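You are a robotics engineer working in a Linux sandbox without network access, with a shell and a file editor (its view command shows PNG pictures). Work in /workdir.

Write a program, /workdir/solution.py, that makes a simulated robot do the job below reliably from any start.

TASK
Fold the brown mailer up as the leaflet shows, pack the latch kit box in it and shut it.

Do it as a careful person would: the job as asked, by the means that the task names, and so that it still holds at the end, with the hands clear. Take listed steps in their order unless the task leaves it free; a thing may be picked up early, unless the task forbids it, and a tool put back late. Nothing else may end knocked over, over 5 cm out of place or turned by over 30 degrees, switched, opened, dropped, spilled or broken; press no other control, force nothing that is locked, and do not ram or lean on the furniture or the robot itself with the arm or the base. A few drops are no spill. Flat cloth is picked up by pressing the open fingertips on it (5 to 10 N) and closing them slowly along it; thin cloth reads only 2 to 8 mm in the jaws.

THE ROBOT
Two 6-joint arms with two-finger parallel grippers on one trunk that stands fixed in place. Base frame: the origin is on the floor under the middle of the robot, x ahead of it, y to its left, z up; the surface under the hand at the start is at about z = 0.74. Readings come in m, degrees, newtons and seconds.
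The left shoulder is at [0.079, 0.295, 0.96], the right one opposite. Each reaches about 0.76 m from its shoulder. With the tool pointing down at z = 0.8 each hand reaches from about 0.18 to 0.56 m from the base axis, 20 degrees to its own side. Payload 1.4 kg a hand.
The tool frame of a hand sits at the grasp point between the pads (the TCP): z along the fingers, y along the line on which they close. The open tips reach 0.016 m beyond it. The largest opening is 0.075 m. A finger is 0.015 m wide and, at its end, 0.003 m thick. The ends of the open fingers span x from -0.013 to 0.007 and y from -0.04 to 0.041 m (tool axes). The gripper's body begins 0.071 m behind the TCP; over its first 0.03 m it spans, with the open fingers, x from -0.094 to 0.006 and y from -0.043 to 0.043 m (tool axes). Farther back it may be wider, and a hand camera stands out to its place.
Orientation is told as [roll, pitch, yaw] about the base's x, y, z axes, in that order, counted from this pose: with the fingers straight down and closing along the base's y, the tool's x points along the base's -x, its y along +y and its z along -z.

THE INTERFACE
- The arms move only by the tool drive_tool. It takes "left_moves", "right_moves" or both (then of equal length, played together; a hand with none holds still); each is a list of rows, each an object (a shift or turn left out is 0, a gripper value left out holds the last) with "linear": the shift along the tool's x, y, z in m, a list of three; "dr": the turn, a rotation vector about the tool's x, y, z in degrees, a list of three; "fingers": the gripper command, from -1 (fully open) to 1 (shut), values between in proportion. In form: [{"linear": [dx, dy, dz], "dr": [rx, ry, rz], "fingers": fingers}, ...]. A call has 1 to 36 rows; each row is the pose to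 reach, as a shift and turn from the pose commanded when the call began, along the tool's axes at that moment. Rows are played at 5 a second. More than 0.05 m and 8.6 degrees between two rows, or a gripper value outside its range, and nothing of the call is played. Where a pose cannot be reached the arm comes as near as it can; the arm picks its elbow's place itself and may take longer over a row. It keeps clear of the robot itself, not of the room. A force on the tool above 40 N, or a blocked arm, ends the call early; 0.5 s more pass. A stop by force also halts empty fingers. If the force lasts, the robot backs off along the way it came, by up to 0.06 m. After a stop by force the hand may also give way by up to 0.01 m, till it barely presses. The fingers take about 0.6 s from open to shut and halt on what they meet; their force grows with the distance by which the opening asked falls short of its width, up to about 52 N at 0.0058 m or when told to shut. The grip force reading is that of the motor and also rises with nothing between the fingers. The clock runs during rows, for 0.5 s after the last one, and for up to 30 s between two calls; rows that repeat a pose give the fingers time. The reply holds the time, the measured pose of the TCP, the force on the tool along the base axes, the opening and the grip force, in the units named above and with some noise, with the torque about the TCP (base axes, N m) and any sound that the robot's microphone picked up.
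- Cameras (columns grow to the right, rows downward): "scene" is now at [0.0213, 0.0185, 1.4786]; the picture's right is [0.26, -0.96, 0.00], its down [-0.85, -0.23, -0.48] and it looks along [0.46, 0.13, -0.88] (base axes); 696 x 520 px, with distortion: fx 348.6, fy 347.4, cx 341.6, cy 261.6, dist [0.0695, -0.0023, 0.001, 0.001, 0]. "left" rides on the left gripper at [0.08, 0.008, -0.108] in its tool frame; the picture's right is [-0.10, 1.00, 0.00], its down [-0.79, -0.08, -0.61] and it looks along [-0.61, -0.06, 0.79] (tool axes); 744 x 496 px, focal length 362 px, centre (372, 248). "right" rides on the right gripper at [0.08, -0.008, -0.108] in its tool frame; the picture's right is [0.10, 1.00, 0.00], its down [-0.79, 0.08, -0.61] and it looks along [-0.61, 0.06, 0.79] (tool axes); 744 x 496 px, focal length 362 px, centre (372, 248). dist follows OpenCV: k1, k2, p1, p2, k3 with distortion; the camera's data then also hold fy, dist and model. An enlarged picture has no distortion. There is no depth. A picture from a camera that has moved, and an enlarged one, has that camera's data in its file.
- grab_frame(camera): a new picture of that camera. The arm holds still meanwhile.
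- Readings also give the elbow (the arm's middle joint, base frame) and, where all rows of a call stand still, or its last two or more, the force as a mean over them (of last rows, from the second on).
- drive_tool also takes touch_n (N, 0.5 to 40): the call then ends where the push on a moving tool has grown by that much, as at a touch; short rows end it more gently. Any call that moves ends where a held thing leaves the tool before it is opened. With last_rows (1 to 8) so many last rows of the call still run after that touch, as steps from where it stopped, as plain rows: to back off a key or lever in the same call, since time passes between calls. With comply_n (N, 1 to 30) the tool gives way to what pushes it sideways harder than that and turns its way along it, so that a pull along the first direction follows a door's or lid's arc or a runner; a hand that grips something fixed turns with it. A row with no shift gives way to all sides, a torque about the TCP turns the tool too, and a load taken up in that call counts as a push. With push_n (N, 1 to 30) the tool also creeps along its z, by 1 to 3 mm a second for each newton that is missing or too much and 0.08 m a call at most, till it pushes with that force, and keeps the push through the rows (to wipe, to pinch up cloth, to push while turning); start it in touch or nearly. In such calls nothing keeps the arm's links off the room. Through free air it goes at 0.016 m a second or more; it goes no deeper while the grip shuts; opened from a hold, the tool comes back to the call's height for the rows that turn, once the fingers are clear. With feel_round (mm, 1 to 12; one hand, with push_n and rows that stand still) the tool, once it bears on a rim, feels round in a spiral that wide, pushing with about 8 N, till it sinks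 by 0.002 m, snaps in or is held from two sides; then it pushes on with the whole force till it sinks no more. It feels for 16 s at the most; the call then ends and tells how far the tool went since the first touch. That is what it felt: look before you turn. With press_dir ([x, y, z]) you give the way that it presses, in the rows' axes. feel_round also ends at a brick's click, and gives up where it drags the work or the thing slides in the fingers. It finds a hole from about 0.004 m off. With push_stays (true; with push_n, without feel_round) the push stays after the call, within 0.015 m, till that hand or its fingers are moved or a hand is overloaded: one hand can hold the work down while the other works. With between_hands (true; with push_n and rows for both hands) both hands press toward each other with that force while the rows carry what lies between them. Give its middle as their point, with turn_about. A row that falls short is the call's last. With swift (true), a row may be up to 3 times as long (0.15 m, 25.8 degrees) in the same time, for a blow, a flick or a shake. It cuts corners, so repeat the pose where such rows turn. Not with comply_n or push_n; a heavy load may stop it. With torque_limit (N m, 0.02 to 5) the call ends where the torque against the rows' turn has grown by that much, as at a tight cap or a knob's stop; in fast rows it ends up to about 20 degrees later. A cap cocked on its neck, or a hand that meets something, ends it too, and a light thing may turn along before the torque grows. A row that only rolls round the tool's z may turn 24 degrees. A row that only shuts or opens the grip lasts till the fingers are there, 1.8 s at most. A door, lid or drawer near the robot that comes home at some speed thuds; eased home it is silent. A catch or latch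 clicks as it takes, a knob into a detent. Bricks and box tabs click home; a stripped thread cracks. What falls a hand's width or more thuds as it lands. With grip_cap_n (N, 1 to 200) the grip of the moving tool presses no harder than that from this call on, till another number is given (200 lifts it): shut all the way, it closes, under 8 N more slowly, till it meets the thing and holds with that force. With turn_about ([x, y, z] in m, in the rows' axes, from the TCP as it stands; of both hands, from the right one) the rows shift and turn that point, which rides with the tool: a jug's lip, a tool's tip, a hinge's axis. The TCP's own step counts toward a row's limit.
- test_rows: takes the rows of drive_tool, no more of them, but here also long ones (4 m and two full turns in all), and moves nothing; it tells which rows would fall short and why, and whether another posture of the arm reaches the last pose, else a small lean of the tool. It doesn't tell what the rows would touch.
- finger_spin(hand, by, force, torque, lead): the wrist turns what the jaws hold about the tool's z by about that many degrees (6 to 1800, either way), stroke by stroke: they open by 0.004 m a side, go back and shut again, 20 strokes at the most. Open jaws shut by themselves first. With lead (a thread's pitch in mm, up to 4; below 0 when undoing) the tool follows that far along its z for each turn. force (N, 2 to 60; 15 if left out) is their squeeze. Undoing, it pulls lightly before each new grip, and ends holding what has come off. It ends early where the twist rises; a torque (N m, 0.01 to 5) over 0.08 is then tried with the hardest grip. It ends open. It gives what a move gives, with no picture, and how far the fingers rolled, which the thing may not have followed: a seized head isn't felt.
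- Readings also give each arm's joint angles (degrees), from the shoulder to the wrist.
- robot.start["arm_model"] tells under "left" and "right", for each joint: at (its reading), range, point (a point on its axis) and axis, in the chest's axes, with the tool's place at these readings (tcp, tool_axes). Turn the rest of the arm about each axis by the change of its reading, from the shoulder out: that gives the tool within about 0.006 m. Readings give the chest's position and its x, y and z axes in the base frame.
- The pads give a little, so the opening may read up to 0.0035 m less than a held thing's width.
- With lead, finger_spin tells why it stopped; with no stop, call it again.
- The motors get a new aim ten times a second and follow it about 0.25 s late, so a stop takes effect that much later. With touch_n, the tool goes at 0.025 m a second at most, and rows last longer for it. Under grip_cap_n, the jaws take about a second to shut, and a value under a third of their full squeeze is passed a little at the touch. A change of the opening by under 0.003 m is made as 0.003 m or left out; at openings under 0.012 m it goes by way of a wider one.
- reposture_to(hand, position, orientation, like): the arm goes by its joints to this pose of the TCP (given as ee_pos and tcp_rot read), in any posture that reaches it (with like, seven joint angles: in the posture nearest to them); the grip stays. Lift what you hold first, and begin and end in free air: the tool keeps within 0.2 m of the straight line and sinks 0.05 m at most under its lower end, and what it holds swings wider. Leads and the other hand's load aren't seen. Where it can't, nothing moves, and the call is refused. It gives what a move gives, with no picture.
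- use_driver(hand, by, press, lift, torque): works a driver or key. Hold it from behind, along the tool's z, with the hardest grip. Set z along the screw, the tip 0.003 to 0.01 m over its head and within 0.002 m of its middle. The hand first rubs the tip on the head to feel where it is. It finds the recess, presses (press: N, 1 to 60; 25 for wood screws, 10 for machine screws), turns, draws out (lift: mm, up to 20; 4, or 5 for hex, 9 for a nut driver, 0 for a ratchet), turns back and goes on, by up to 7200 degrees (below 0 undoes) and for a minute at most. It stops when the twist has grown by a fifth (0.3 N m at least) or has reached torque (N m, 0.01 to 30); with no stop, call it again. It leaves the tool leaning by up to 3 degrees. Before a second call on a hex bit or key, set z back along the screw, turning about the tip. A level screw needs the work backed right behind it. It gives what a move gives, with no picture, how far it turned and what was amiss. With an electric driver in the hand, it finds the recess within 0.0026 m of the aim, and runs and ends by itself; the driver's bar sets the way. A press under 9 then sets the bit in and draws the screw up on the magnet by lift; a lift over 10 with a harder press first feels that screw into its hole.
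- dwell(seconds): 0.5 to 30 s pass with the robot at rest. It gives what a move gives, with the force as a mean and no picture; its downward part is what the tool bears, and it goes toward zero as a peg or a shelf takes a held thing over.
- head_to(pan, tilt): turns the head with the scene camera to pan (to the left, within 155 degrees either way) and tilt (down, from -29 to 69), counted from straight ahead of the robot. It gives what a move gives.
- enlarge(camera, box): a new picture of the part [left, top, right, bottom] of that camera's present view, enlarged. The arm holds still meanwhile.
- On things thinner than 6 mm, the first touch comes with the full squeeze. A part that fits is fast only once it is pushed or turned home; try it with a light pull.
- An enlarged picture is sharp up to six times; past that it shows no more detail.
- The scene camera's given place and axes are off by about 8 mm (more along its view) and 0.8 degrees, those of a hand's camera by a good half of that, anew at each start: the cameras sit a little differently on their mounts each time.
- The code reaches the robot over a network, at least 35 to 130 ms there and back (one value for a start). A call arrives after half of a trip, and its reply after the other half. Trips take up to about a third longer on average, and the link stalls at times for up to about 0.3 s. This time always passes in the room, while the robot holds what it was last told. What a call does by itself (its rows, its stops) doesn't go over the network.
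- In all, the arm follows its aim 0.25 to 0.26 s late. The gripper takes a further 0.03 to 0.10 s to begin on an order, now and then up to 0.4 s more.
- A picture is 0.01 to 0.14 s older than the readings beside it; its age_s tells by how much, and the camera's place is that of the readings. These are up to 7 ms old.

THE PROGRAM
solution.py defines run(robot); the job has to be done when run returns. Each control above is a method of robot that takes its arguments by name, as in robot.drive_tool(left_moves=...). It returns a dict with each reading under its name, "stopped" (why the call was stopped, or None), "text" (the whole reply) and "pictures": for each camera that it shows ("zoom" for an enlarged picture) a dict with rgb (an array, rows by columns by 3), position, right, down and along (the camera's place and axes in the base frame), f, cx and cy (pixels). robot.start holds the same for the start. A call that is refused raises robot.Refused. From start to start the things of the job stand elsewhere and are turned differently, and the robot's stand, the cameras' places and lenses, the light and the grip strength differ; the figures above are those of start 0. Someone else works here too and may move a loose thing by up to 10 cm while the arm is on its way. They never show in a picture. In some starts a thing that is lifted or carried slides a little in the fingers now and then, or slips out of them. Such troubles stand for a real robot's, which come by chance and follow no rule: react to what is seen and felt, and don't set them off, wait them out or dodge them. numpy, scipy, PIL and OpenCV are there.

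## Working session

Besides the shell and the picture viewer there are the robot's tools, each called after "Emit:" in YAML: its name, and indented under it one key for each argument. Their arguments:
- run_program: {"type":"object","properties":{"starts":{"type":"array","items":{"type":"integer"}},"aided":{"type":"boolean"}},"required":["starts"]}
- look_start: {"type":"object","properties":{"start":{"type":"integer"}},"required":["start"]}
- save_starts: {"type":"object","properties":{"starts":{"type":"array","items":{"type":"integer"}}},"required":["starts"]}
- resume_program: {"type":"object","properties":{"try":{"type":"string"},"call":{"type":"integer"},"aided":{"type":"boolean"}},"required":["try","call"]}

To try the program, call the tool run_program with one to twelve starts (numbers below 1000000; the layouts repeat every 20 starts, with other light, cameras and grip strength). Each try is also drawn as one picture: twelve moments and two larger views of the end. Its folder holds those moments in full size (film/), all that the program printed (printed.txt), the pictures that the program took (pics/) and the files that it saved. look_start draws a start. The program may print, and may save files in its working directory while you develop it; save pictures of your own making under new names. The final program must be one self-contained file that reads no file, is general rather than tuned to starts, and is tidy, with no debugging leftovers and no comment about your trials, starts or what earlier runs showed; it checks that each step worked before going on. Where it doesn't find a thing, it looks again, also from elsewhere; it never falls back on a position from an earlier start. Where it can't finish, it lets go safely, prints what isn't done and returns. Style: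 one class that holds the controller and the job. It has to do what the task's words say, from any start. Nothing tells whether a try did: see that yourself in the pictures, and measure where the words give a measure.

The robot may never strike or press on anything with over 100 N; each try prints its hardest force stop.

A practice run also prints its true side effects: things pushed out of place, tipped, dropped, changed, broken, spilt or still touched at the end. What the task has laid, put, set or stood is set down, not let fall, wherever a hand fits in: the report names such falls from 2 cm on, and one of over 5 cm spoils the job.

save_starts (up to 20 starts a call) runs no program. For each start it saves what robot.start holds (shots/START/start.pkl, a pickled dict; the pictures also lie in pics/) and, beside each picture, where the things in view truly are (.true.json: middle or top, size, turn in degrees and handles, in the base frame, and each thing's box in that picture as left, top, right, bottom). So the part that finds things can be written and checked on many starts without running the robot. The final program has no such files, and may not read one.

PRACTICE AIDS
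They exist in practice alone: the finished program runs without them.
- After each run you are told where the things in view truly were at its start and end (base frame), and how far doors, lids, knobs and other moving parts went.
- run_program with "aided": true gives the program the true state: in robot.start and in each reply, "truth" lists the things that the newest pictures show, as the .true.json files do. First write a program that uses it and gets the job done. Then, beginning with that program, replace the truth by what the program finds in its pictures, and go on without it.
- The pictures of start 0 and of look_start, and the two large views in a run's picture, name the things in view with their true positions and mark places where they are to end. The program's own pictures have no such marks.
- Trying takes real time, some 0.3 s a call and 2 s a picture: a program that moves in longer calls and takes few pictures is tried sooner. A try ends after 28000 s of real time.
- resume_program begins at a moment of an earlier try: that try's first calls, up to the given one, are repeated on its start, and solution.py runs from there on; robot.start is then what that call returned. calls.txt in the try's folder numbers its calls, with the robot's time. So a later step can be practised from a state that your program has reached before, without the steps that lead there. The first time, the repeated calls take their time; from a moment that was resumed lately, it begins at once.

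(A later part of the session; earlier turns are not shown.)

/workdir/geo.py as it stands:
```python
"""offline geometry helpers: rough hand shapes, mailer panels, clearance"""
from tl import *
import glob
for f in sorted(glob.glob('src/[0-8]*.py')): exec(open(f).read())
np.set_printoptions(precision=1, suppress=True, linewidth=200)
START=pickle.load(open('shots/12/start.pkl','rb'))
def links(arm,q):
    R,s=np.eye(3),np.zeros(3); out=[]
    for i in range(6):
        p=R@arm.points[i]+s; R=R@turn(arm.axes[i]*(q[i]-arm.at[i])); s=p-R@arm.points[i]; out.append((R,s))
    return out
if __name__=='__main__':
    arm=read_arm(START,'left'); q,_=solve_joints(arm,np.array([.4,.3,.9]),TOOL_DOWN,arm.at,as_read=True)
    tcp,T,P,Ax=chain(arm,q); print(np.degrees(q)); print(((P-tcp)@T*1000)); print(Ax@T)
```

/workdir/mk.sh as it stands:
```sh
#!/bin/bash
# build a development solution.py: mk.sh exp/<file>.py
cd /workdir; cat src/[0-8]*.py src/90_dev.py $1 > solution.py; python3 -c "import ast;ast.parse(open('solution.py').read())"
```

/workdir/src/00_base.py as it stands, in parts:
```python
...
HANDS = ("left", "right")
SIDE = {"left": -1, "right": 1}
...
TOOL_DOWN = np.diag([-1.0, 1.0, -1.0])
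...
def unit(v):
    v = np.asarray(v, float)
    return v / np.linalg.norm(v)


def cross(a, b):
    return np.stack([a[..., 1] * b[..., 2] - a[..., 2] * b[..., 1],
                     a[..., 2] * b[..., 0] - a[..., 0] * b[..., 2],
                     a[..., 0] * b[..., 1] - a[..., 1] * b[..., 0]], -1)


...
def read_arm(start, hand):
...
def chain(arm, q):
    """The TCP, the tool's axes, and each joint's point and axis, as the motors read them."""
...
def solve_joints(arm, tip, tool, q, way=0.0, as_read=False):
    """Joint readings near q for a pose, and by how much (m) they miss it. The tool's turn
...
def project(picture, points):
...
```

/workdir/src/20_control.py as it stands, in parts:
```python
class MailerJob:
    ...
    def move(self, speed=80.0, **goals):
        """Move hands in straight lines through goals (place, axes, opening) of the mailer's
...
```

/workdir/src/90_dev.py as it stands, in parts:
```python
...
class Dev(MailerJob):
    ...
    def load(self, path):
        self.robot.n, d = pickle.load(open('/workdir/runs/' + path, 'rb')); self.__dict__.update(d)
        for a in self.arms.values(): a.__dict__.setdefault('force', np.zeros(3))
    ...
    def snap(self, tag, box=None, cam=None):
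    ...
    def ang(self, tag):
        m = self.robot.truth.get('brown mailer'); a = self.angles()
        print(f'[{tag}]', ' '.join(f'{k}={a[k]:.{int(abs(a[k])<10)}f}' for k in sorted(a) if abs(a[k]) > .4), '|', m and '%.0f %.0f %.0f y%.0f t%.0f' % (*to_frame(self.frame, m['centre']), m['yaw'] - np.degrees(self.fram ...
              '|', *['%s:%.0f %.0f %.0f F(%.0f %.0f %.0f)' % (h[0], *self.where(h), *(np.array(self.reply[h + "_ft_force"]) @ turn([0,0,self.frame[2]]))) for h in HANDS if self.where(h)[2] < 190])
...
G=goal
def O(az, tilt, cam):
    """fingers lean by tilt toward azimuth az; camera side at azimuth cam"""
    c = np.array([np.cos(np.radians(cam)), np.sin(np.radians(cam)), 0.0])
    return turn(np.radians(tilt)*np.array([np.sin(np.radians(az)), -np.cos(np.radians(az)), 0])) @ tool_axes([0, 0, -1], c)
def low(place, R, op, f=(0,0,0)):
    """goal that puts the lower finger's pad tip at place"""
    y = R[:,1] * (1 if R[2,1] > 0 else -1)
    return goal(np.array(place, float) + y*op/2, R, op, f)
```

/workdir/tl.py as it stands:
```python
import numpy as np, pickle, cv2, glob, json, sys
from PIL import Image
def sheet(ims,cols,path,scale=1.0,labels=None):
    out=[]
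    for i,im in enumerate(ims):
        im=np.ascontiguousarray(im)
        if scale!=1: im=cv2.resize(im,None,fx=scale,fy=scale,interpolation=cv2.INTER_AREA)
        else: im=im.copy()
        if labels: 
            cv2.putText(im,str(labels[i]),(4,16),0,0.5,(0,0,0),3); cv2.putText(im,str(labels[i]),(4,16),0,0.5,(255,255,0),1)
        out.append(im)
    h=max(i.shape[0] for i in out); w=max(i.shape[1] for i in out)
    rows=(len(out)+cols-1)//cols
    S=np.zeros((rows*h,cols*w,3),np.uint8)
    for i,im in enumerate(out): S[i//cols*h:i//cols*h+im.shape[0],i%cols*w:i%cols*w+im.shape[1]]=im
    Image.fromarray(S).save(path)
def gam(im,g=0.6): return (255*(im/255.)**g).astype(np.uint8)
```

View /workdir/runs/017_start12/film.png

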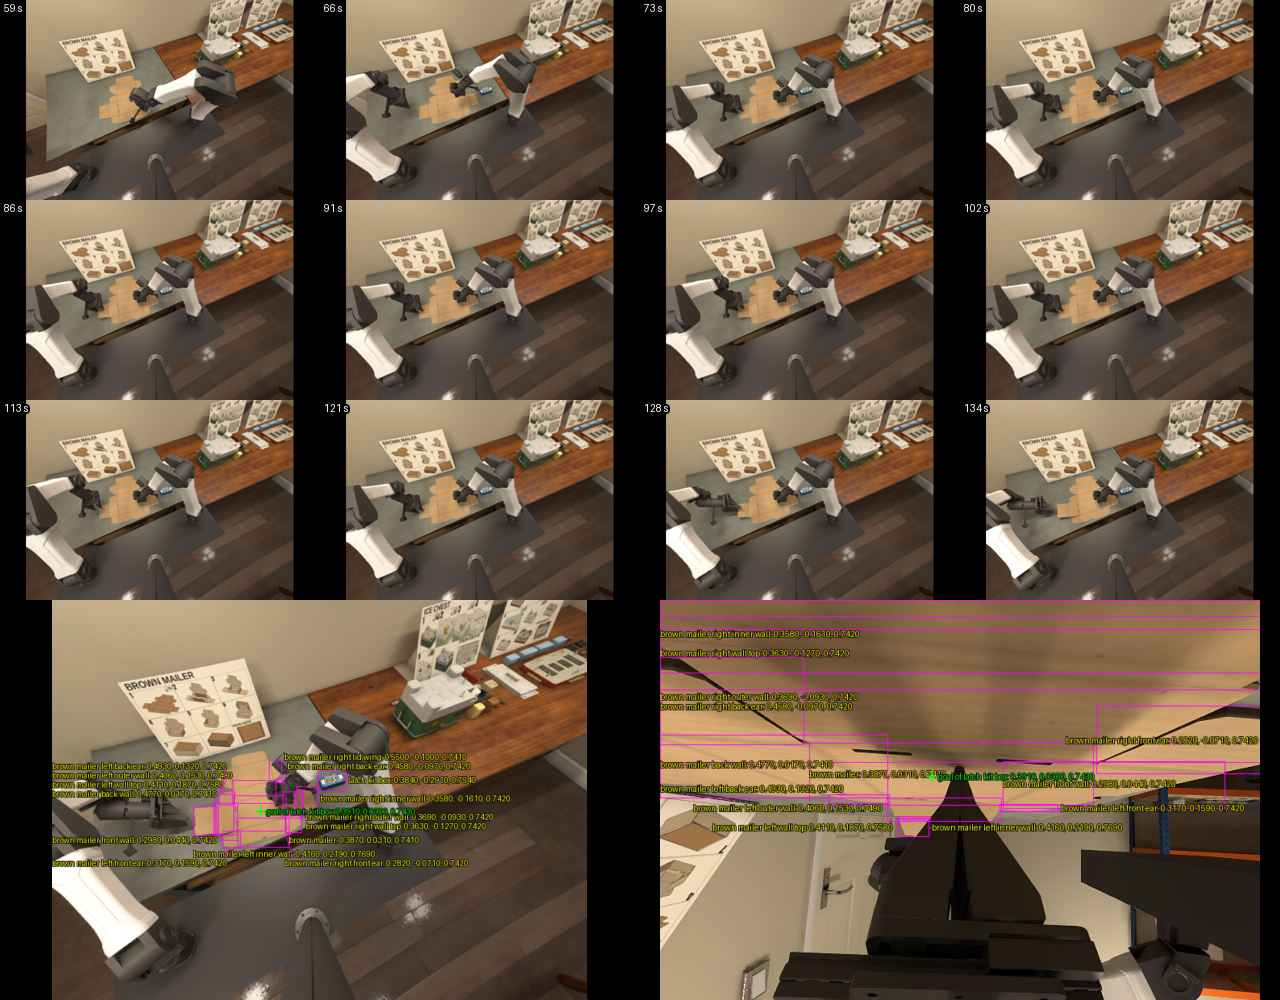

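```bash
cd /workdir && cat >> geo.py <<'E'
from scipy.spatial import ConvexHull
def box(x,y,z): return np.array([(a,b,c) for a in x for b in y for c in z],float)
def cyl(a,b,r,n=10):
    a,b=np.array(a,float),np.array(b,float); d=unit(b-a); e=unit(np.cross(d,[.3,.5,.8])); f=np.cross(d,e)
    return np.array([p+r*(e*np.cos(t)+f*np.sin(t)) for p in (a,b) for t in np.arange(n)*2*np.pi/n])
def shapes(hand,op):
    """(name, link index, convex vertices in tool mm at j5=90,j6=0)"""
    S=[]
    for s in (1,-1):
        h=op/2
        S.append(('tip',5,np.vstack([box((-4,7),(s*h,s*(h+3)),(15,)),box((-15,7),(s*h,s*(h+7)),(-10,))])))
        S.append(('finger',5,np.vstack([box((-15,7),(s*h,s*(h+7)),(-10,)),box((-60,7),(s*h,s*(h+28)),(-58,-71))])))
    cy=8 if hand=='left' else -8
    S+=[('body',5,box((-94,6),(-43,43),(-71,-101))),('motor',5,cyl((-44,0,-101),(-44,0,-140),31)),
        ('stalk',5,cyl((-14,0,-115),(80,cy,-115),7,6)),('camera',5,box((68,98),(cy-13,cy+13),(-102,-130))),
        ('l5',4,box((-80,-12),(-30,30),(-135,-195))),('l4',3,box((-140,-80),(-31,31),(-135,-200))),('l4b',3,np.vstack([box((-110,-80),(-31,31),(-190,)),cyl((-44,-35,-240),(-44,35,-240),35)])),
        ('fore',2,np.vstack([cyl((-44,-38,-240),(-44,38,-240),35),cyl((0,-32,-296),(0,32,-296),30),cyl((202,-45,-296),(202,45,-296),40)]))]
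    return S
ARMS={h:read_arm(START,h) for h in HANDS}
for h,a in ARMS.items():
    a.q0=solve_joints(a,np.array([.4,-.3*SIDE[h],.9]),TOOL_DOWN,a.at,as_read=True)[0]; a.L0=links(a,a.q0); a.tcp0,a.T0=chain(a,a.q0)[:2]
def placed(hand,q,op):
    a=ARMS[hand]; L=links(a,q); out=[]
    for n,i,V in shapes(hand,op):
        W=a.tcp0+V@a.T0.T/1000; (R0,s0),(R,s)=a.L0[i],L[i]
        out.append((n,(W-s0)@R0@R.T+s))
    return out
def draw(im,pic,parts,col):
    for n,W in parts:
        px=project(pic,W); cv2.polylines(im,[cv2.convexHull(np.clip(px,-5e3,5e3).astype(np.int32))],True,col,1,cv2.LINE_AA)
E
sed -i "/^if __name__/,/^    tcp,T,P/d" geo.py
cat > /tmp/o.py <<'E'
from geo import *
ims=[]
for run,i in (('013_start12',0),('013_start12',4),('017_start12',1),('016_start12',8)):
    tag,pic,fr,tr,qs=pickle.load(open(f'runs/{run}/shots.pkl','rb'))[i]; im=gam(pic['rgb'],.6).copy()
    for h in HANDS: draw(im,pic,placed(h,qs[h][0],qs[h][1]*1000),(0,255,0))
    ims.append(im)
sheet(ims,2,'v/a.png')
E
PYTHONPATH=. python3 /tmp/o.py
```

```text
Traceback (most recent call last):
  File "/tmp/o.py", line 1, in <module>
    from geo import *
  File "/workdir/geo.py", line 2, in <module>
    from tl import *
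  File "/workdir/tl.py", line 1, in <module>
    import numpy as np, pickle, cv2, glob, json, sys
ModuleNotFoundError: No module named 'cv2'
```

View /workdir/v/a.png

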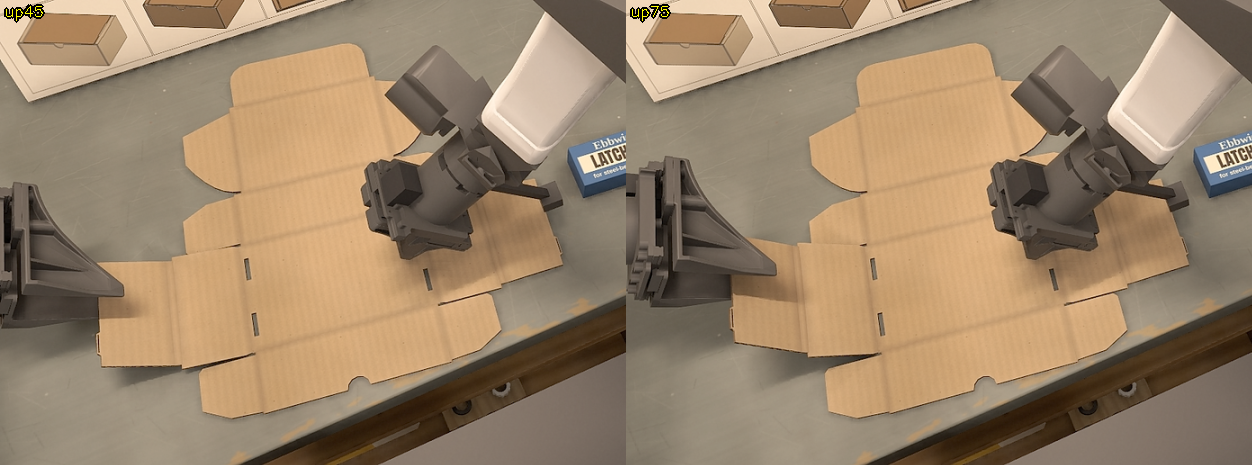

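```bash
cd /workdir && cp /tmp/o.py o.py && python3 o.py
```

```text
(no output)
```

View /workdir/v/a.png

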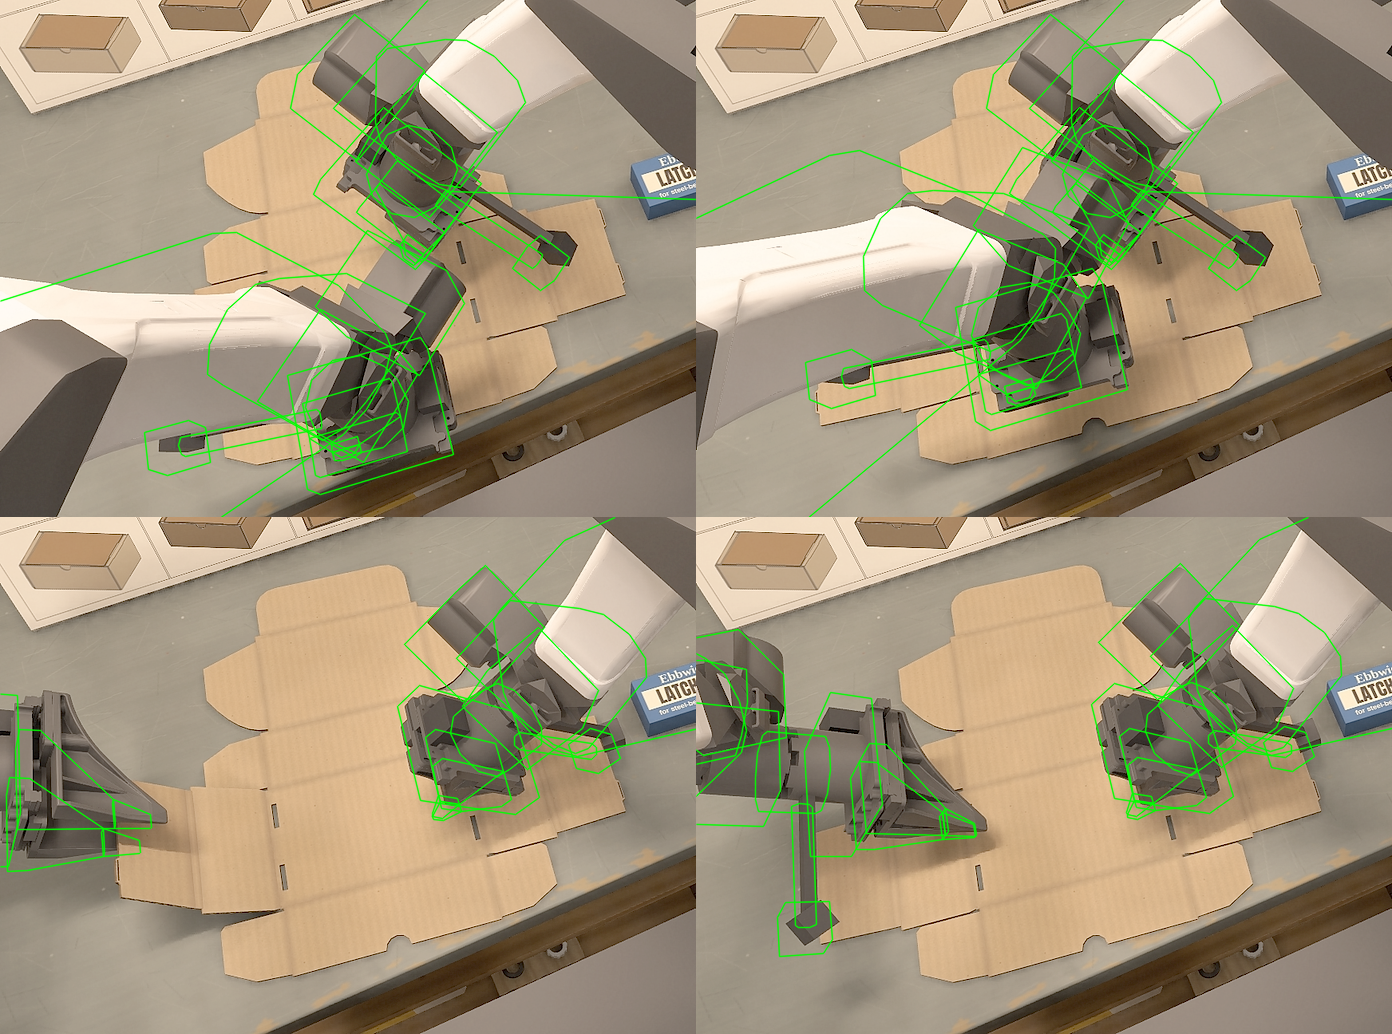

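```bash
cd /workdir && sed -i "s/box((-60,7),(s\*h,s\*(h+28)),(-58,-71))/box((-80,7),(s*h,s*(h+28)),(-62,-71))/" geo.py && cat > exp/s6.py <<'E'
def experiment(j):
    j.load('017_start12/cp_side.pkl')
    op=40
    def at(a,F,V):
        t=np.radians(a); n=np.array([np.cos(t),0,-np.sin(t)]); up=np.array([np.sin(t),0,np.cos(t)])
        return low(np.array([-90,V,1])-54*n,O(0,10-a*.5,-90),op,F*n+up*min(a/15,1.3))
    for V,top in ((-85,20),(-85,30),(85,40)):
        L=O(0,10,-90); F=4.5
        j.move(left=[low((-170,V*1.2,70),L,op),low((-160,V,30),L,op),low((-153,V,8),L,op)])
        j.move(speed=20,left=[low((-153,V,1),L,op,(0,0,-2)),low((-144,V,1),L,op,(0,0,-2)),low((-144,V,1),L,op,(F,0,-2))]); j.ang('push')
        j.move(speed=20,left=[at(a,F,V) for a in range(5,top//2+1,5)]); j.ang(f'half')
        j.move(speed=20,left=[at(a,F,V) for a in range(top//2+5,top+1,5)]); j.ang(f'lift{top}')
        j.move(speed=20,left=[at(a,F*(a-top+20)/20,V) for a in range(top-5,top-21,-5)]+[low((-160,V,top-15),L,op)]); j.snap(f'off')
        j.move(left=[low((-170,V*1.2,90),L,op)])
    L=O(0,50,-90)
    def pt(a):
        t=np.radians(a); return (-93.2-45*np.cos(t)-3*np.sin(t),0,1.4+45*np.sin(t)-3*np.cos(t))
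    j.move(speed=100,left=[G((-260,0,90),L),G((-250,0,10),L),G((-200,0,10),L),G(pt(30),L)]); j.ang('30')
    last=30
    for a in (50,70,90,110,130):
        j.move(speed=40,left=[G(pt(b),L) for b in range(last,a+1,10)]); j.ang(f'to{a}')
        last=max(10,a-60)
        j.move(speed=40,left=[G(pt(b),L) for b in range(a-10,last-1,-10)]); j.ang(f'back{a}')
    for k in range(2):
        j.reply=j.robot.dwell(seconds=20); j.snap('dwell')
E
./mk.sh exp/s6.py
```

```text
(no output)
```

Emit:
resume_program:
  try: "017_start12"
  call: 78
  aided: true

```text
start 12: the program ran to its end; ended at 246 s after 36 calls; force stops 0; side effects: spares mailer is still touched; spares mailer left side is still touched; picture: runs/018_start12/film.png
truly, at the start (base frame, m): brown mailer middle [0.387, 0.031, 0.741], turned -98.0 degrees; latch kit box middle [0.384, -0.291, 0.754], turned -95.0 degrees; brown mailer inside top [0.391, 0.03, 0.743], turned -98.0 degrees; brown mailer left front ear middle [0.316, 0.159, 0.741], turned to -0.0 degrees (shut 90.0, open 0.0); brown mailer front wall middle [0.298, 0.044, 0.741], turned to 0.0 degrees (shut 90.0, open 0.0); brown mailer left outer wall middle [0.405, 0.154, 0.741], turned to -0.0 degrees (shut 90.0, open 0.0); brown mailer left wall top middle [0.411, 0.189, 0.741], turned to 0.0 degrees (shut 90.0, open 0.0); brown mailer left inner wall middle [0.416, 0.223, 0.741], turned to 0.0 degrees (shut 90.0, open 0.0); brown mailer left back ear middle [0.492, 0.132, 0.741], turned to 0.0 degrees (shut 90.0, open 0.0); brown mailer back wall middle [0.477, 0.017, 0.741], turned to -0.0 degrees (shut 90.0, open 0.0); brown mailer right front ear middle [0.282, -0.071, 0.741], turned to -0.0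 degrees (shut 90.0, open 0.0); brown mailer right outer wall middle [0.369, -0.093, 0.741], turned to -0.0 degrees (shut 90.0, open 0.0); brown mailer right wall top middle [0.363, -0.127, 0.741], turned to 0.0 degrees (shut 90.0, open 0.0); brown mailer right back ear middle [0.458, -0.097, 0.741], turned to 0.0 degrees (shut 90.0, open 0.0); brown mailer left lid wing middle [0.581, 0.108, 0.741], turned to 0.0 degrees (shut 90.0, open 0.0); brown mailer lid middle [0.564, 0.004, 0.741], turned to -0.0 degrees (shut 90.0, open 0.0)
truly, at the end (base frame, m): brown mailer middle [0.388, 0.031, 0.741], turned -99.0 degrees; latch kit box middle [0.384, -0.291, 0.754], turned -95.0 degrees; brown mailer inside top [0.391, 0.03, 0.743], turned -99.0 degrees; brown mailer left wall top middle [0.405, 0.147, 0.803], turned to 7.1 degrees (shut 90.0, open 0.0); brown mailer left outer wall middle [0.404, 0.135, 0.771], turned to 68.0 degrees (shut 90.0, open 0.0); brown mailer left inner wall middle [0.407, 0.155, 0.837], turned to 1.3 degrees (shut 90.0, open 0.0); brown mailer right outer wall middle [0.369, -0.093, 0.742], turned to 0.1 degrees (shut 90.0, open 0.0); brown mailer right wall top middle [0.363, -0.127, 0.742], turned to -0.0 degrees (shut 90.0, open 0.0); brown mailer right front ear middle [0.282, -0.071, 0.742], turned to 0.0 degrees (shut 90.0, open 0.0); brown mailer left back ear middle [0.493, 0.132, 0.744], turned to 5.5 degrees (shut 90.0, open 0.0); brown mailer right back ear middle [0.458, -0.098, 0.742], turned to 0.0 degrees (shut 90.0, open 0.0); brown mailer left front ear middle [0.317, 0.159, 0.743], turned to 4.3 degrees (shut 90.0, open 0.0); brown mailer right inner wall middle [0.358, -0.161, 0.742], turned to -0.0 degrees (shut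 90.0, open 0.0); brown mailer front wall middle [0.298, 0.044, 0.742], turned to 0.0 degrees (shut 90.0, open 0.0); brown mailer back wall middle [0.477, 0.017, 0.741], turned to 0.0 degrees (shut 90.0, open 0.0); brown mailer left lid wing middle [0.582, 0.107, 0.742], turned to -0.0 degrees (shut 90.0, open 0.0)
truly, parts that move: brown mailer left front ear turns from 90 (shut) to 0 (open) degrees: -0 at the start, -0 to 18.9 on the way, 4.3 at the end; brown mailer front wall turns from 90 (shut) to 0 (open) degrees: 0 at the start, 0 to 0 on the way, 0 at the end; brown mailer left outer wall turns from 90 (shut) to 0 (open) degrees: -0 at the start, -0 to 123.6 on the way, 68 at the end; brown mailer left wall top turns from 90 (shut) to 0 (open) degrees: 0 at the start, 0 to 20 on the way, 7.1 at the end; brown mailer left inner wall turns from 90 (shut) to 0 (open) degrees: 0 at the start, -2.6 to 14.5 on the way, 1.3 at the end; brown mailer left back ear turns from 90 (shut) to 0 (open) degrees: 0 at the start, 0 to 20.8 on the way, 5.5 at the end; brown mailer back wall turns from 90 (shut) to 0 (open) degrees: -0 at the start, -0 to -0 on the way, 0 at the end; brown mailer right front ear turns from 90 (shut) to 0 (open) degrees: -0 at the start, -0 to -0 on the way, 0 at the end
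] eLF=8.2 iL=1.3 oL=13 tL=5.3 | -9 -4 1 y-0 t0 | l:-123 -86 11 F(-4 -1 -1) r:76 -6 -1 F(1 1 19)
[lift20] eLF=19 iL=1.3 oL=13 tL=5.3 | -9 -4 1 y-0 t0 | l:-120 -86 19 F(-5 -1 -0) r:76 -6 -1 F(1 -0 17)
[off] eLF=2.7 iL=1.3 oL=13 tL=5.3 | -9 -4 1 y-0 t0 | l:-141 -88 7 F(0 1 -0) r:76 -6 -1 F(1 -1 17)
[push] eLF=2.7 iL=1.3 oL=13 tL=5.3 | -9 -4 1 y-0 t0 | l:-124 -86 5 F(-6 -2 3) r:76 -6 -1 F(0 1 18)
[half] eLF=16 iL=1.3 oL=13 tL=5.3 | -9 -4 1 y-0 t0 | l:-121 -86 15 F(-5 0 -1) r:76 -6 -1 F(1 0 18)
[lift30] eLF=4.3 iL=1.3 oL=13 tL=5.3 | -9 -4 1 y1 t0 | l:-136 -81 28 F(-1 -1 -1) r:76 -6 -1 F(-1 -1 19)
[off] eLF=4.3 iL=1.3 oL=13 tL=5.3 | -9 -4 1 y1 t0 | l:-140 -86 17 F(-0 2 -1) r:76 -6 -1 F(1 1 17)
[push] eLF=4.3 iL=1.3 oL=13 tL=5.3 | -9 -4 1 y-0 t0 | l:-123 84 5 F(-5 -1 4) r:76 -6 -1 F(1 1 18)
[half] eLB=21 eLF=4.3 iL=1.3 oL=13 tL=5.3 | -9 -4 1 y-0 t0 | l:-119 84 21 F(-4 1 1) r:76 -6 -1 F(1 0 18)
[lift40] eLB=5.6 eLF=4.3 iL=1.3 oL=13 tL=5.3 | -9 -4 1 y-0 t0 | l:-125 86 33 F(-1 -5 1) r:76 -6 -1 F(1 0 18)
[off] eLB=5.6 iL=1.2 oL=13 tL=5.2 | -9 -4 1 y-0 t0 | l:-140 82 24 F(1 0 -0) r:76 -6 -1 F(1 -1 17)
[30] eLB=5.6 eLF=4.3 iL=11 oL=32 tL=16 | -9 -4 1 y-0 t0 | l:-143 -1 21 F(-2 -2 3) r:76 -6 -1 F(0 1 19)
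[to50] eLB=5.6 eLF=4.3 iL=6.4 oL=44 tL=11 | -9 -4 1 y-0 t0 | l:-133 -0 32 F(-4 2 1) r:76 -6 -1 F(1 1 18)
[back50] eLB=5.6 eLF=4.3 iL=14 oL=25 tL=20 | -9 -4 1 y-0 t0 | l:-144 1 13 F(-3 -2 4) r:76 -6 -1 F(0 -0 18)
[to70] eLB=5.6 eLF=4.3 iL=-2.6 oL=59 tL=2.2 | -9 -4 1 y-0 t0 | l:-121 1 42 F(-5 1 0) r:76 -6 -1 F(2 -0 19)
[back70] eLB=5.6 eLF=4.3 iL=14 oL=25 tL=20 | -9 -3 1 y-0 t0 | l:-145 1 14 F(-4 -3 4) r:76 -6 -1 F(1 1 18)
[to90] eLB=5.6 eLF=4.3 iL=-1.1 oL=84 tL=4.7 | -9 -3 1 y-0 t0 | l:-102 1 43 F(-3 2 -1) r:76 -6 -1 F(1 0 18)
[back90] eLB=5.6 eLF=4.3 iL=1.5 oL=48 tL=7.6 | -9 -3 1 y-0 t0 | l:-134 -1 22 F(-0 -1 0) r:76 -6 -1 F(1 1 18)
[to110] eLB=5.6 eLF=4.3 iL=1.4 oL=103 tL=7.2 | -9 -3 1 y-0 t0 | l:-87 0 41 F(-2 1 0) r:76 -6 -1 F(1 1 17)
[back110] eLB=5.6 eLF=4.3 iL=1.3 oL=55 tL=7.1 | -9 -3 1 y-0 t0 | l:-125 -0 33 F(2 -1 0) r:76 -6 -1 F(1 -0 17)
[to130] eLB=5.5 eLF=4.3 iL=1.3 oL=124 tL=7.2 | -9 -3 1 y-0 t0 | l:-73 1 37 F(-2 0 1) r:76 -6 -1 F(-1 -1 17)
[back130] eLB=5.5 eLF=4.3 iL=1.3 oL=70 tL=7.2 | -9 -3 1 y-0 t0 | l:-111 1 42 F(-1 -0 -1) r:76 -6 -1 F(1 -0 18)
[dwell] eLB=5.5 eLF=4.3 iL=1.3 oL=69 tL=7.2 | -9 -3 1 y-0 t0 | l:-112 1 42 F(0 0 -0) r:76 -6 -1 F(1 0 18)
[dwell] eLB=5.5 eLF=4.3 iL=1.3 oL=68 tL=7.1 | -9 -3 1 y-0 t0 | l:-112 1 41 F(-0 -0 -1) r:76 -6 -1 F(1 1 17)
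```

```bash
cd /workdir && cat > exp/s7.py <<'E'
def experiment(j):
    j.load('017_start12/cp_side.pkl')
    L=O(0,50,-90)
    def pt(a):
        t=np.radians(a); return (-93.2-48*np.cos(t)-4*np.sin(t),0,1.4+48*np.sin(t)-4*np.cos(t))
    def g(a):
        t=np.radians(a); return G(pt(a),L,0,(2.5*np.sin(t),0,2.5*np.cos(t)))
    OFF=[G((-150,0,60),L),G((-200,0,60),L)]
    j.move(speed=100,left=[G((-250,0,10),L),G((-200,0,12),L),G((-150,0,35),L)]); j.ang('30')
    for a,wait in ((70,0),(90,0),(90,0),(90,30),(110,0),(130,0),(130,30),(150,0),(170,0),(170,10)):
        j.move(speed=60,left=[G((-170,0,40),L)]+[g(b) for b in range(50,a+1,10)]); j.ang(f'to{a}')
        if wait: j.reply=j.robot.dwell(seconds=wait)
        j.move(speed=60,left=[G(pt(b),L) for b in range(a-10,49,-10)]+[G((-190,0,40),L)]); j.ang(f'   back{a} {wait}')
    for k in range(3):
        j.reply=j.robot.dwell(seconds=30); j.ang('dwell')
E
./mk.sh exp/s7.py
```

```text
(no output)
```

Emit:
resume_program:
  try: "017_start12"
  call: 78
  aided: true

```text
start 12: the program ran to its end; ended at 367 s after 27 calls; force stops 0; side effects: spares mailer is still touched; picture: runs/019_start12/film.png
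truly, at the start (base frame, m): brown mailer middle [0.387, 0.031, 0.741], turned -98.0 degrees; latch kit box middle [0.384, -0.291, 0.754], turned -95.0 degrees; brown mailer inside top [0.391, 0.03, 0.743], turned -98.0 degrees; brown mailer left front ear middle [0.316, 0.159, 0.741], turned to -0.0 degrees (shut 90.0, open 0.0); brown mailer front wall middle [0.298, 0.044, 0.741], turned to 0.0 degrees (shut 90.0, open 0.0); brown mailer left outer wall middle [0.405, 0.154, 0.741], turned to -0.0 degrees (shut 90.0, open 0.0); brown mailer left wall top middle [0.411, 0.189, 0.741], turned to 0.0 degrees (shut 90.0, open 0.0); brown mailer left inner wall middle [0.416, 0.223, 0.741], turned to 0.0 degrees (shut 90.0, open 0.0); brown mailer left back ear middle [0.492, 0.132, 0.741], turned to 0.0 degrees (shut 90.0, open 0.0); brown mailer back wall middle [0.477, 0.017, 0.741], turned to -0.0 degrees (shut 90.0, open 0.0); brown mailer right front ear middle [0.282, -0.071, 0.741], turned to -0.0 degrees (shut 90.0, open 0.0); brown mailer right outer wall middle [0.369, -0.093, 0.741], turned to -0.0 degrees (shut 90.0, open 0.0); brown mailer right wall top middle [0.363, -0.127, 0.741], turned to 0.0 degrees (shut 90.0, open 0.0); brown mailer right back ear middle [0.458, -0.097, 0.741], turned to 0.0 degrees (shut 90.0, open 0.0); brown mailer left lid wing middle [0.581, 0.108, 0.741], turned to 0.0 degrees (shut 90.0, open 0.0); brown mailer lid middle [0.564, 0.004, 0.741], turned to -0.0 degrees (shut 90.0, open 0.0)
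truly, at the end (base frame, m): brown mailer middle [0.387, 0.031, 0.741], turned -99.0 degrees; latch kit box middle [0.384, -0.291, 0.754], turned -95.0 degrees; brown mailer inside top [0.391, 0.03, 0.743], turned -99.0 degrees; brown mailer right outer wall middle [0.369, -0.093, 0.742], turned to 0.1 degrees (shut 90.0, open 0.0); brown mailer right wall top middle [0.363, -0.128, 0.742], turned to -0.0 degrees (shut 90.0, open 0.0); brown mailer right front ear middle [0.282, -0.071, 0.742], turned to 0.0 degrees (shut 90.0, open 0.0); brown mailer right back ear middle [0.458, -0.098, 0.742], turned to 0.0 degrees (shut 90.0, open 0.0); brown mailer left wall top middle [0.402, 0.129, 0.808], turned to 6.0 degrees (shut 90.0, open 0.0); brown mailer left outer wall middle [0.402, 0.126, 0.773], turned to 84.0 degrees (shut 90.0, open 0.0); brown mailer right inner wall middle [0.358, -0.161, 0.742], turned to -0.0 degrees (shut 90.0, open 0.0); brown mailer left inner wall middle [0.402, 0.128, 0.842], turned to 1.8 degrees (shut 90.0, open 0.0); brown mailer front wall middle [0.298, 0.044, 0.742], turned to 0.0 degrees (shut 90.0, open 0.0); brown mailer back wall middle [0.477, 0.017, 0.741], turned to 0.0 degrees (shut 90.0, open 0.0); brown mailer left back ear middle [0.493, 0.132, 0.742], turned to -0.0 degrees (shut 90.0, open 0.0); brown mailer left front ear middle [0.317, 0.159, 0.742], turned to -0.0 degrees (shut 90.0, open 0.0); brown mailer right lid wing middle [0.55, -0.101, 0.741], turned to 0.0 degrees (shut 90.0, open 0.0)
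truly, parts that move: brown mailer left front ear turns from 90 (shut) to 0 (open) degrees: -0 at the start, -0 to -0 on the way, -0 at the end; brown mailer front wall turns from 90 (shut) to 0 (open) degrees: 0 at the start, 0 to 0 on the way, 0 at the end; brown mailer left outer wall turns from 90 (shut) to 0 (open) degrees: -0 at the start, -0 to 141.8 on the way, 84 at the end; brown mailer left wall top turns from 90 (shut) to 0 (open) degrees: 0 at the start, 0 to 13.8 on the way, 6 at the end; brown mailer left inner wall turns from 90 (shut) to 0 (open) degrees: 0 at the start, 0 to 7.9 on the way, 1.8 at the end; brown mailer left back ear turns from 90 (shut) to 0 (open) degrees: 0 at the start, 0 to 0 on the way, -0 at the end; brown mailer back wall turns from 90 (shut) to 0 (open) degrees: -0 at the start, -0 to -0 on the way, 0 at the end; brown mailer right front ear turns from 90 (shut) to 0 (open) degrees: -0 at the start, -0 to -0 on the way, 0 at the end
[30] iL=7.9 oL=33 tL=14 | -9 -4 1 y-0 t0 | l:-156 -1 34 F(-2 2 0) r:76 -6 -1 F(0 0 17)
[to70] iL=2.1 oL=69 tL=6.3 | -9 -4 1 y-0 t0 | l:-114 -2 45 F(-3 2 -1) r:76 -6 -1 F(1 -0 18)
[   back70 0] iL=2.4 oL=31 tL=6.7 | -9 -4 1 y-0 t0 | l:-188 1 41 F(1 -2 -0) r:76 -6 -1 F(1 1 18)
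[to90] iL=2.1 oL=92 tL=6.4 | -9 -4 1 y-0 t0 | l:-95 -2 49 F(-3 1 -1) r:76 -6 -1 F(0 -0 17)
[   back90 0] iL=2.2 oL=43 tL=6.6 | -9 -4 1 y-0 t0 | l:-189 0 41 F(1 -3 1) r:76 -6 -1 F(3 -1 17)
[to90] iL=2.1 oL=92 tL=6.4 | -9 -4 1 y-0 t0 | l:-95 -2 49 F(-2 2 -1) r:76 -6 -1 F(1 1 19)
[   back90 0] iL=2.2 oL=45 tL=6.6 | -9 -4 1 y-0 t0 | l:-189 1 41 F(2 -1 1) r:76 -6 -1 F(2 1 18)
[to90] iL=2.0 oL=92 tL=6.3 | -9 -4 1 y-0 t0 | l:-95 -3 49 F(-2 2 -1) r:76 -6 -1 F(-0 0 18)
[   back90 30] iL=2.0 oL=52 tL=6.3 | -9 -4 1 y-0 t0 | l:-189 0 42 F(1 -3 1) r:76 -6 -1 F(1 0 17)
[to110] iL=1.9 oL=112 tL=6.2 | -9 -4 1 y-0 t0 | l:-78 -3 47 F(-2 2 -0) r:76 -6 -1 F(1 1 18)
[   back110 0] iL=1.9 oL=56 tL=6.2 | -9 -4 1 y-0 t0 | l:-189 -0 41 F(1 -3 -0) r:76 -6 -1 F(2 0 18)
[to130] iL=1.9 oL=129 tL=6.2 | -9 -4 1 y-0 t0 | l:-65 -3 40 F(-1 -1 2) r:76 -6 -1 F(1 1 18)
[   back130 0] iL=1.9 oL=64 tL=6.2 | -9 -4 1 y-0 t0 | l:-189 0 41 F(1 -1 -1) r:76 -6 -1 F(1 -0 16)
[to130] iL=1.9 oL=129 tL=6.2 | -9 -4 1 y-0 t0 | l:-65 -3 40 F(-2 -0 -0) r:76 -6 -1 F(1 0 18)
[   back130 30] iL=1.9 oL=77 tL=6.1 | -9 -4 1 y-0 t0 | l:-189 1 40 F(2 -1 0) r:76 -6 -1 F(2 0 18)
[to150] iL=1.9 oL=141 tL=6.1 | -9 -4 1 y-0 t0 | l:-58 -4 33 F(-4 -1 6) r:76 -6 -1 F(1 -0 17)
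[   back150 0] iL=1.9 oL=80 tL=6.1 | -9 -4 1 y-0 t0 | l:-189 1 41 F(1 -2 1) r:76 -6 -1 F(1 0 18)
[to170] iL=1.9 oL=142 tL=6.1 | -9 -4 1 y-0 t0 | l:-56 -3 32 F(-11 -3 12) r:76 -6 -1 F(0 1 17)
[   back170 0] iL=1.9 oL=82 tL=6.1 | -9 -4 1 y-0 t0 | l:-189 0 41 F(1 -1 1) r:76 -6 -1 F(1 0 18)
[to170] iL=1.9 oL=142 tL=6.1 | -9 -4 1 y-0 t0 | l:-55 -3 32 F(-10 -3 12) r:76 -6 -1 F(1 0 17)
[   back170 10] iL=1.9 oL=84 tL=6.1 | -8 -4 1 y-0 t0 | l:-189 0 40 F(0 -1 1) r:76 -6 -1 F(3 0 18)
[dwell] iL=1.8 oL=84 tL=6.1 | -8 -4 1 y-0 t0 | l:-191 1 40 F(1 -0 2) r:76 -6 -1 F(1 -0 18)
[dwell] iL=1.8 oL=84 tL=6.1 | -8 -4 1 y-0 t0 | l:-191 1 40 F(1 -1 0) r:76 -6 -1 F(1 1 17)
[dwell] iL=1.8 oL=84 tL=6.0 | -9 -4 1 y-0 t0 | l:-191 1 39 F(0 -0 -0) r:76 -6 -1 F(1 1 17)
```

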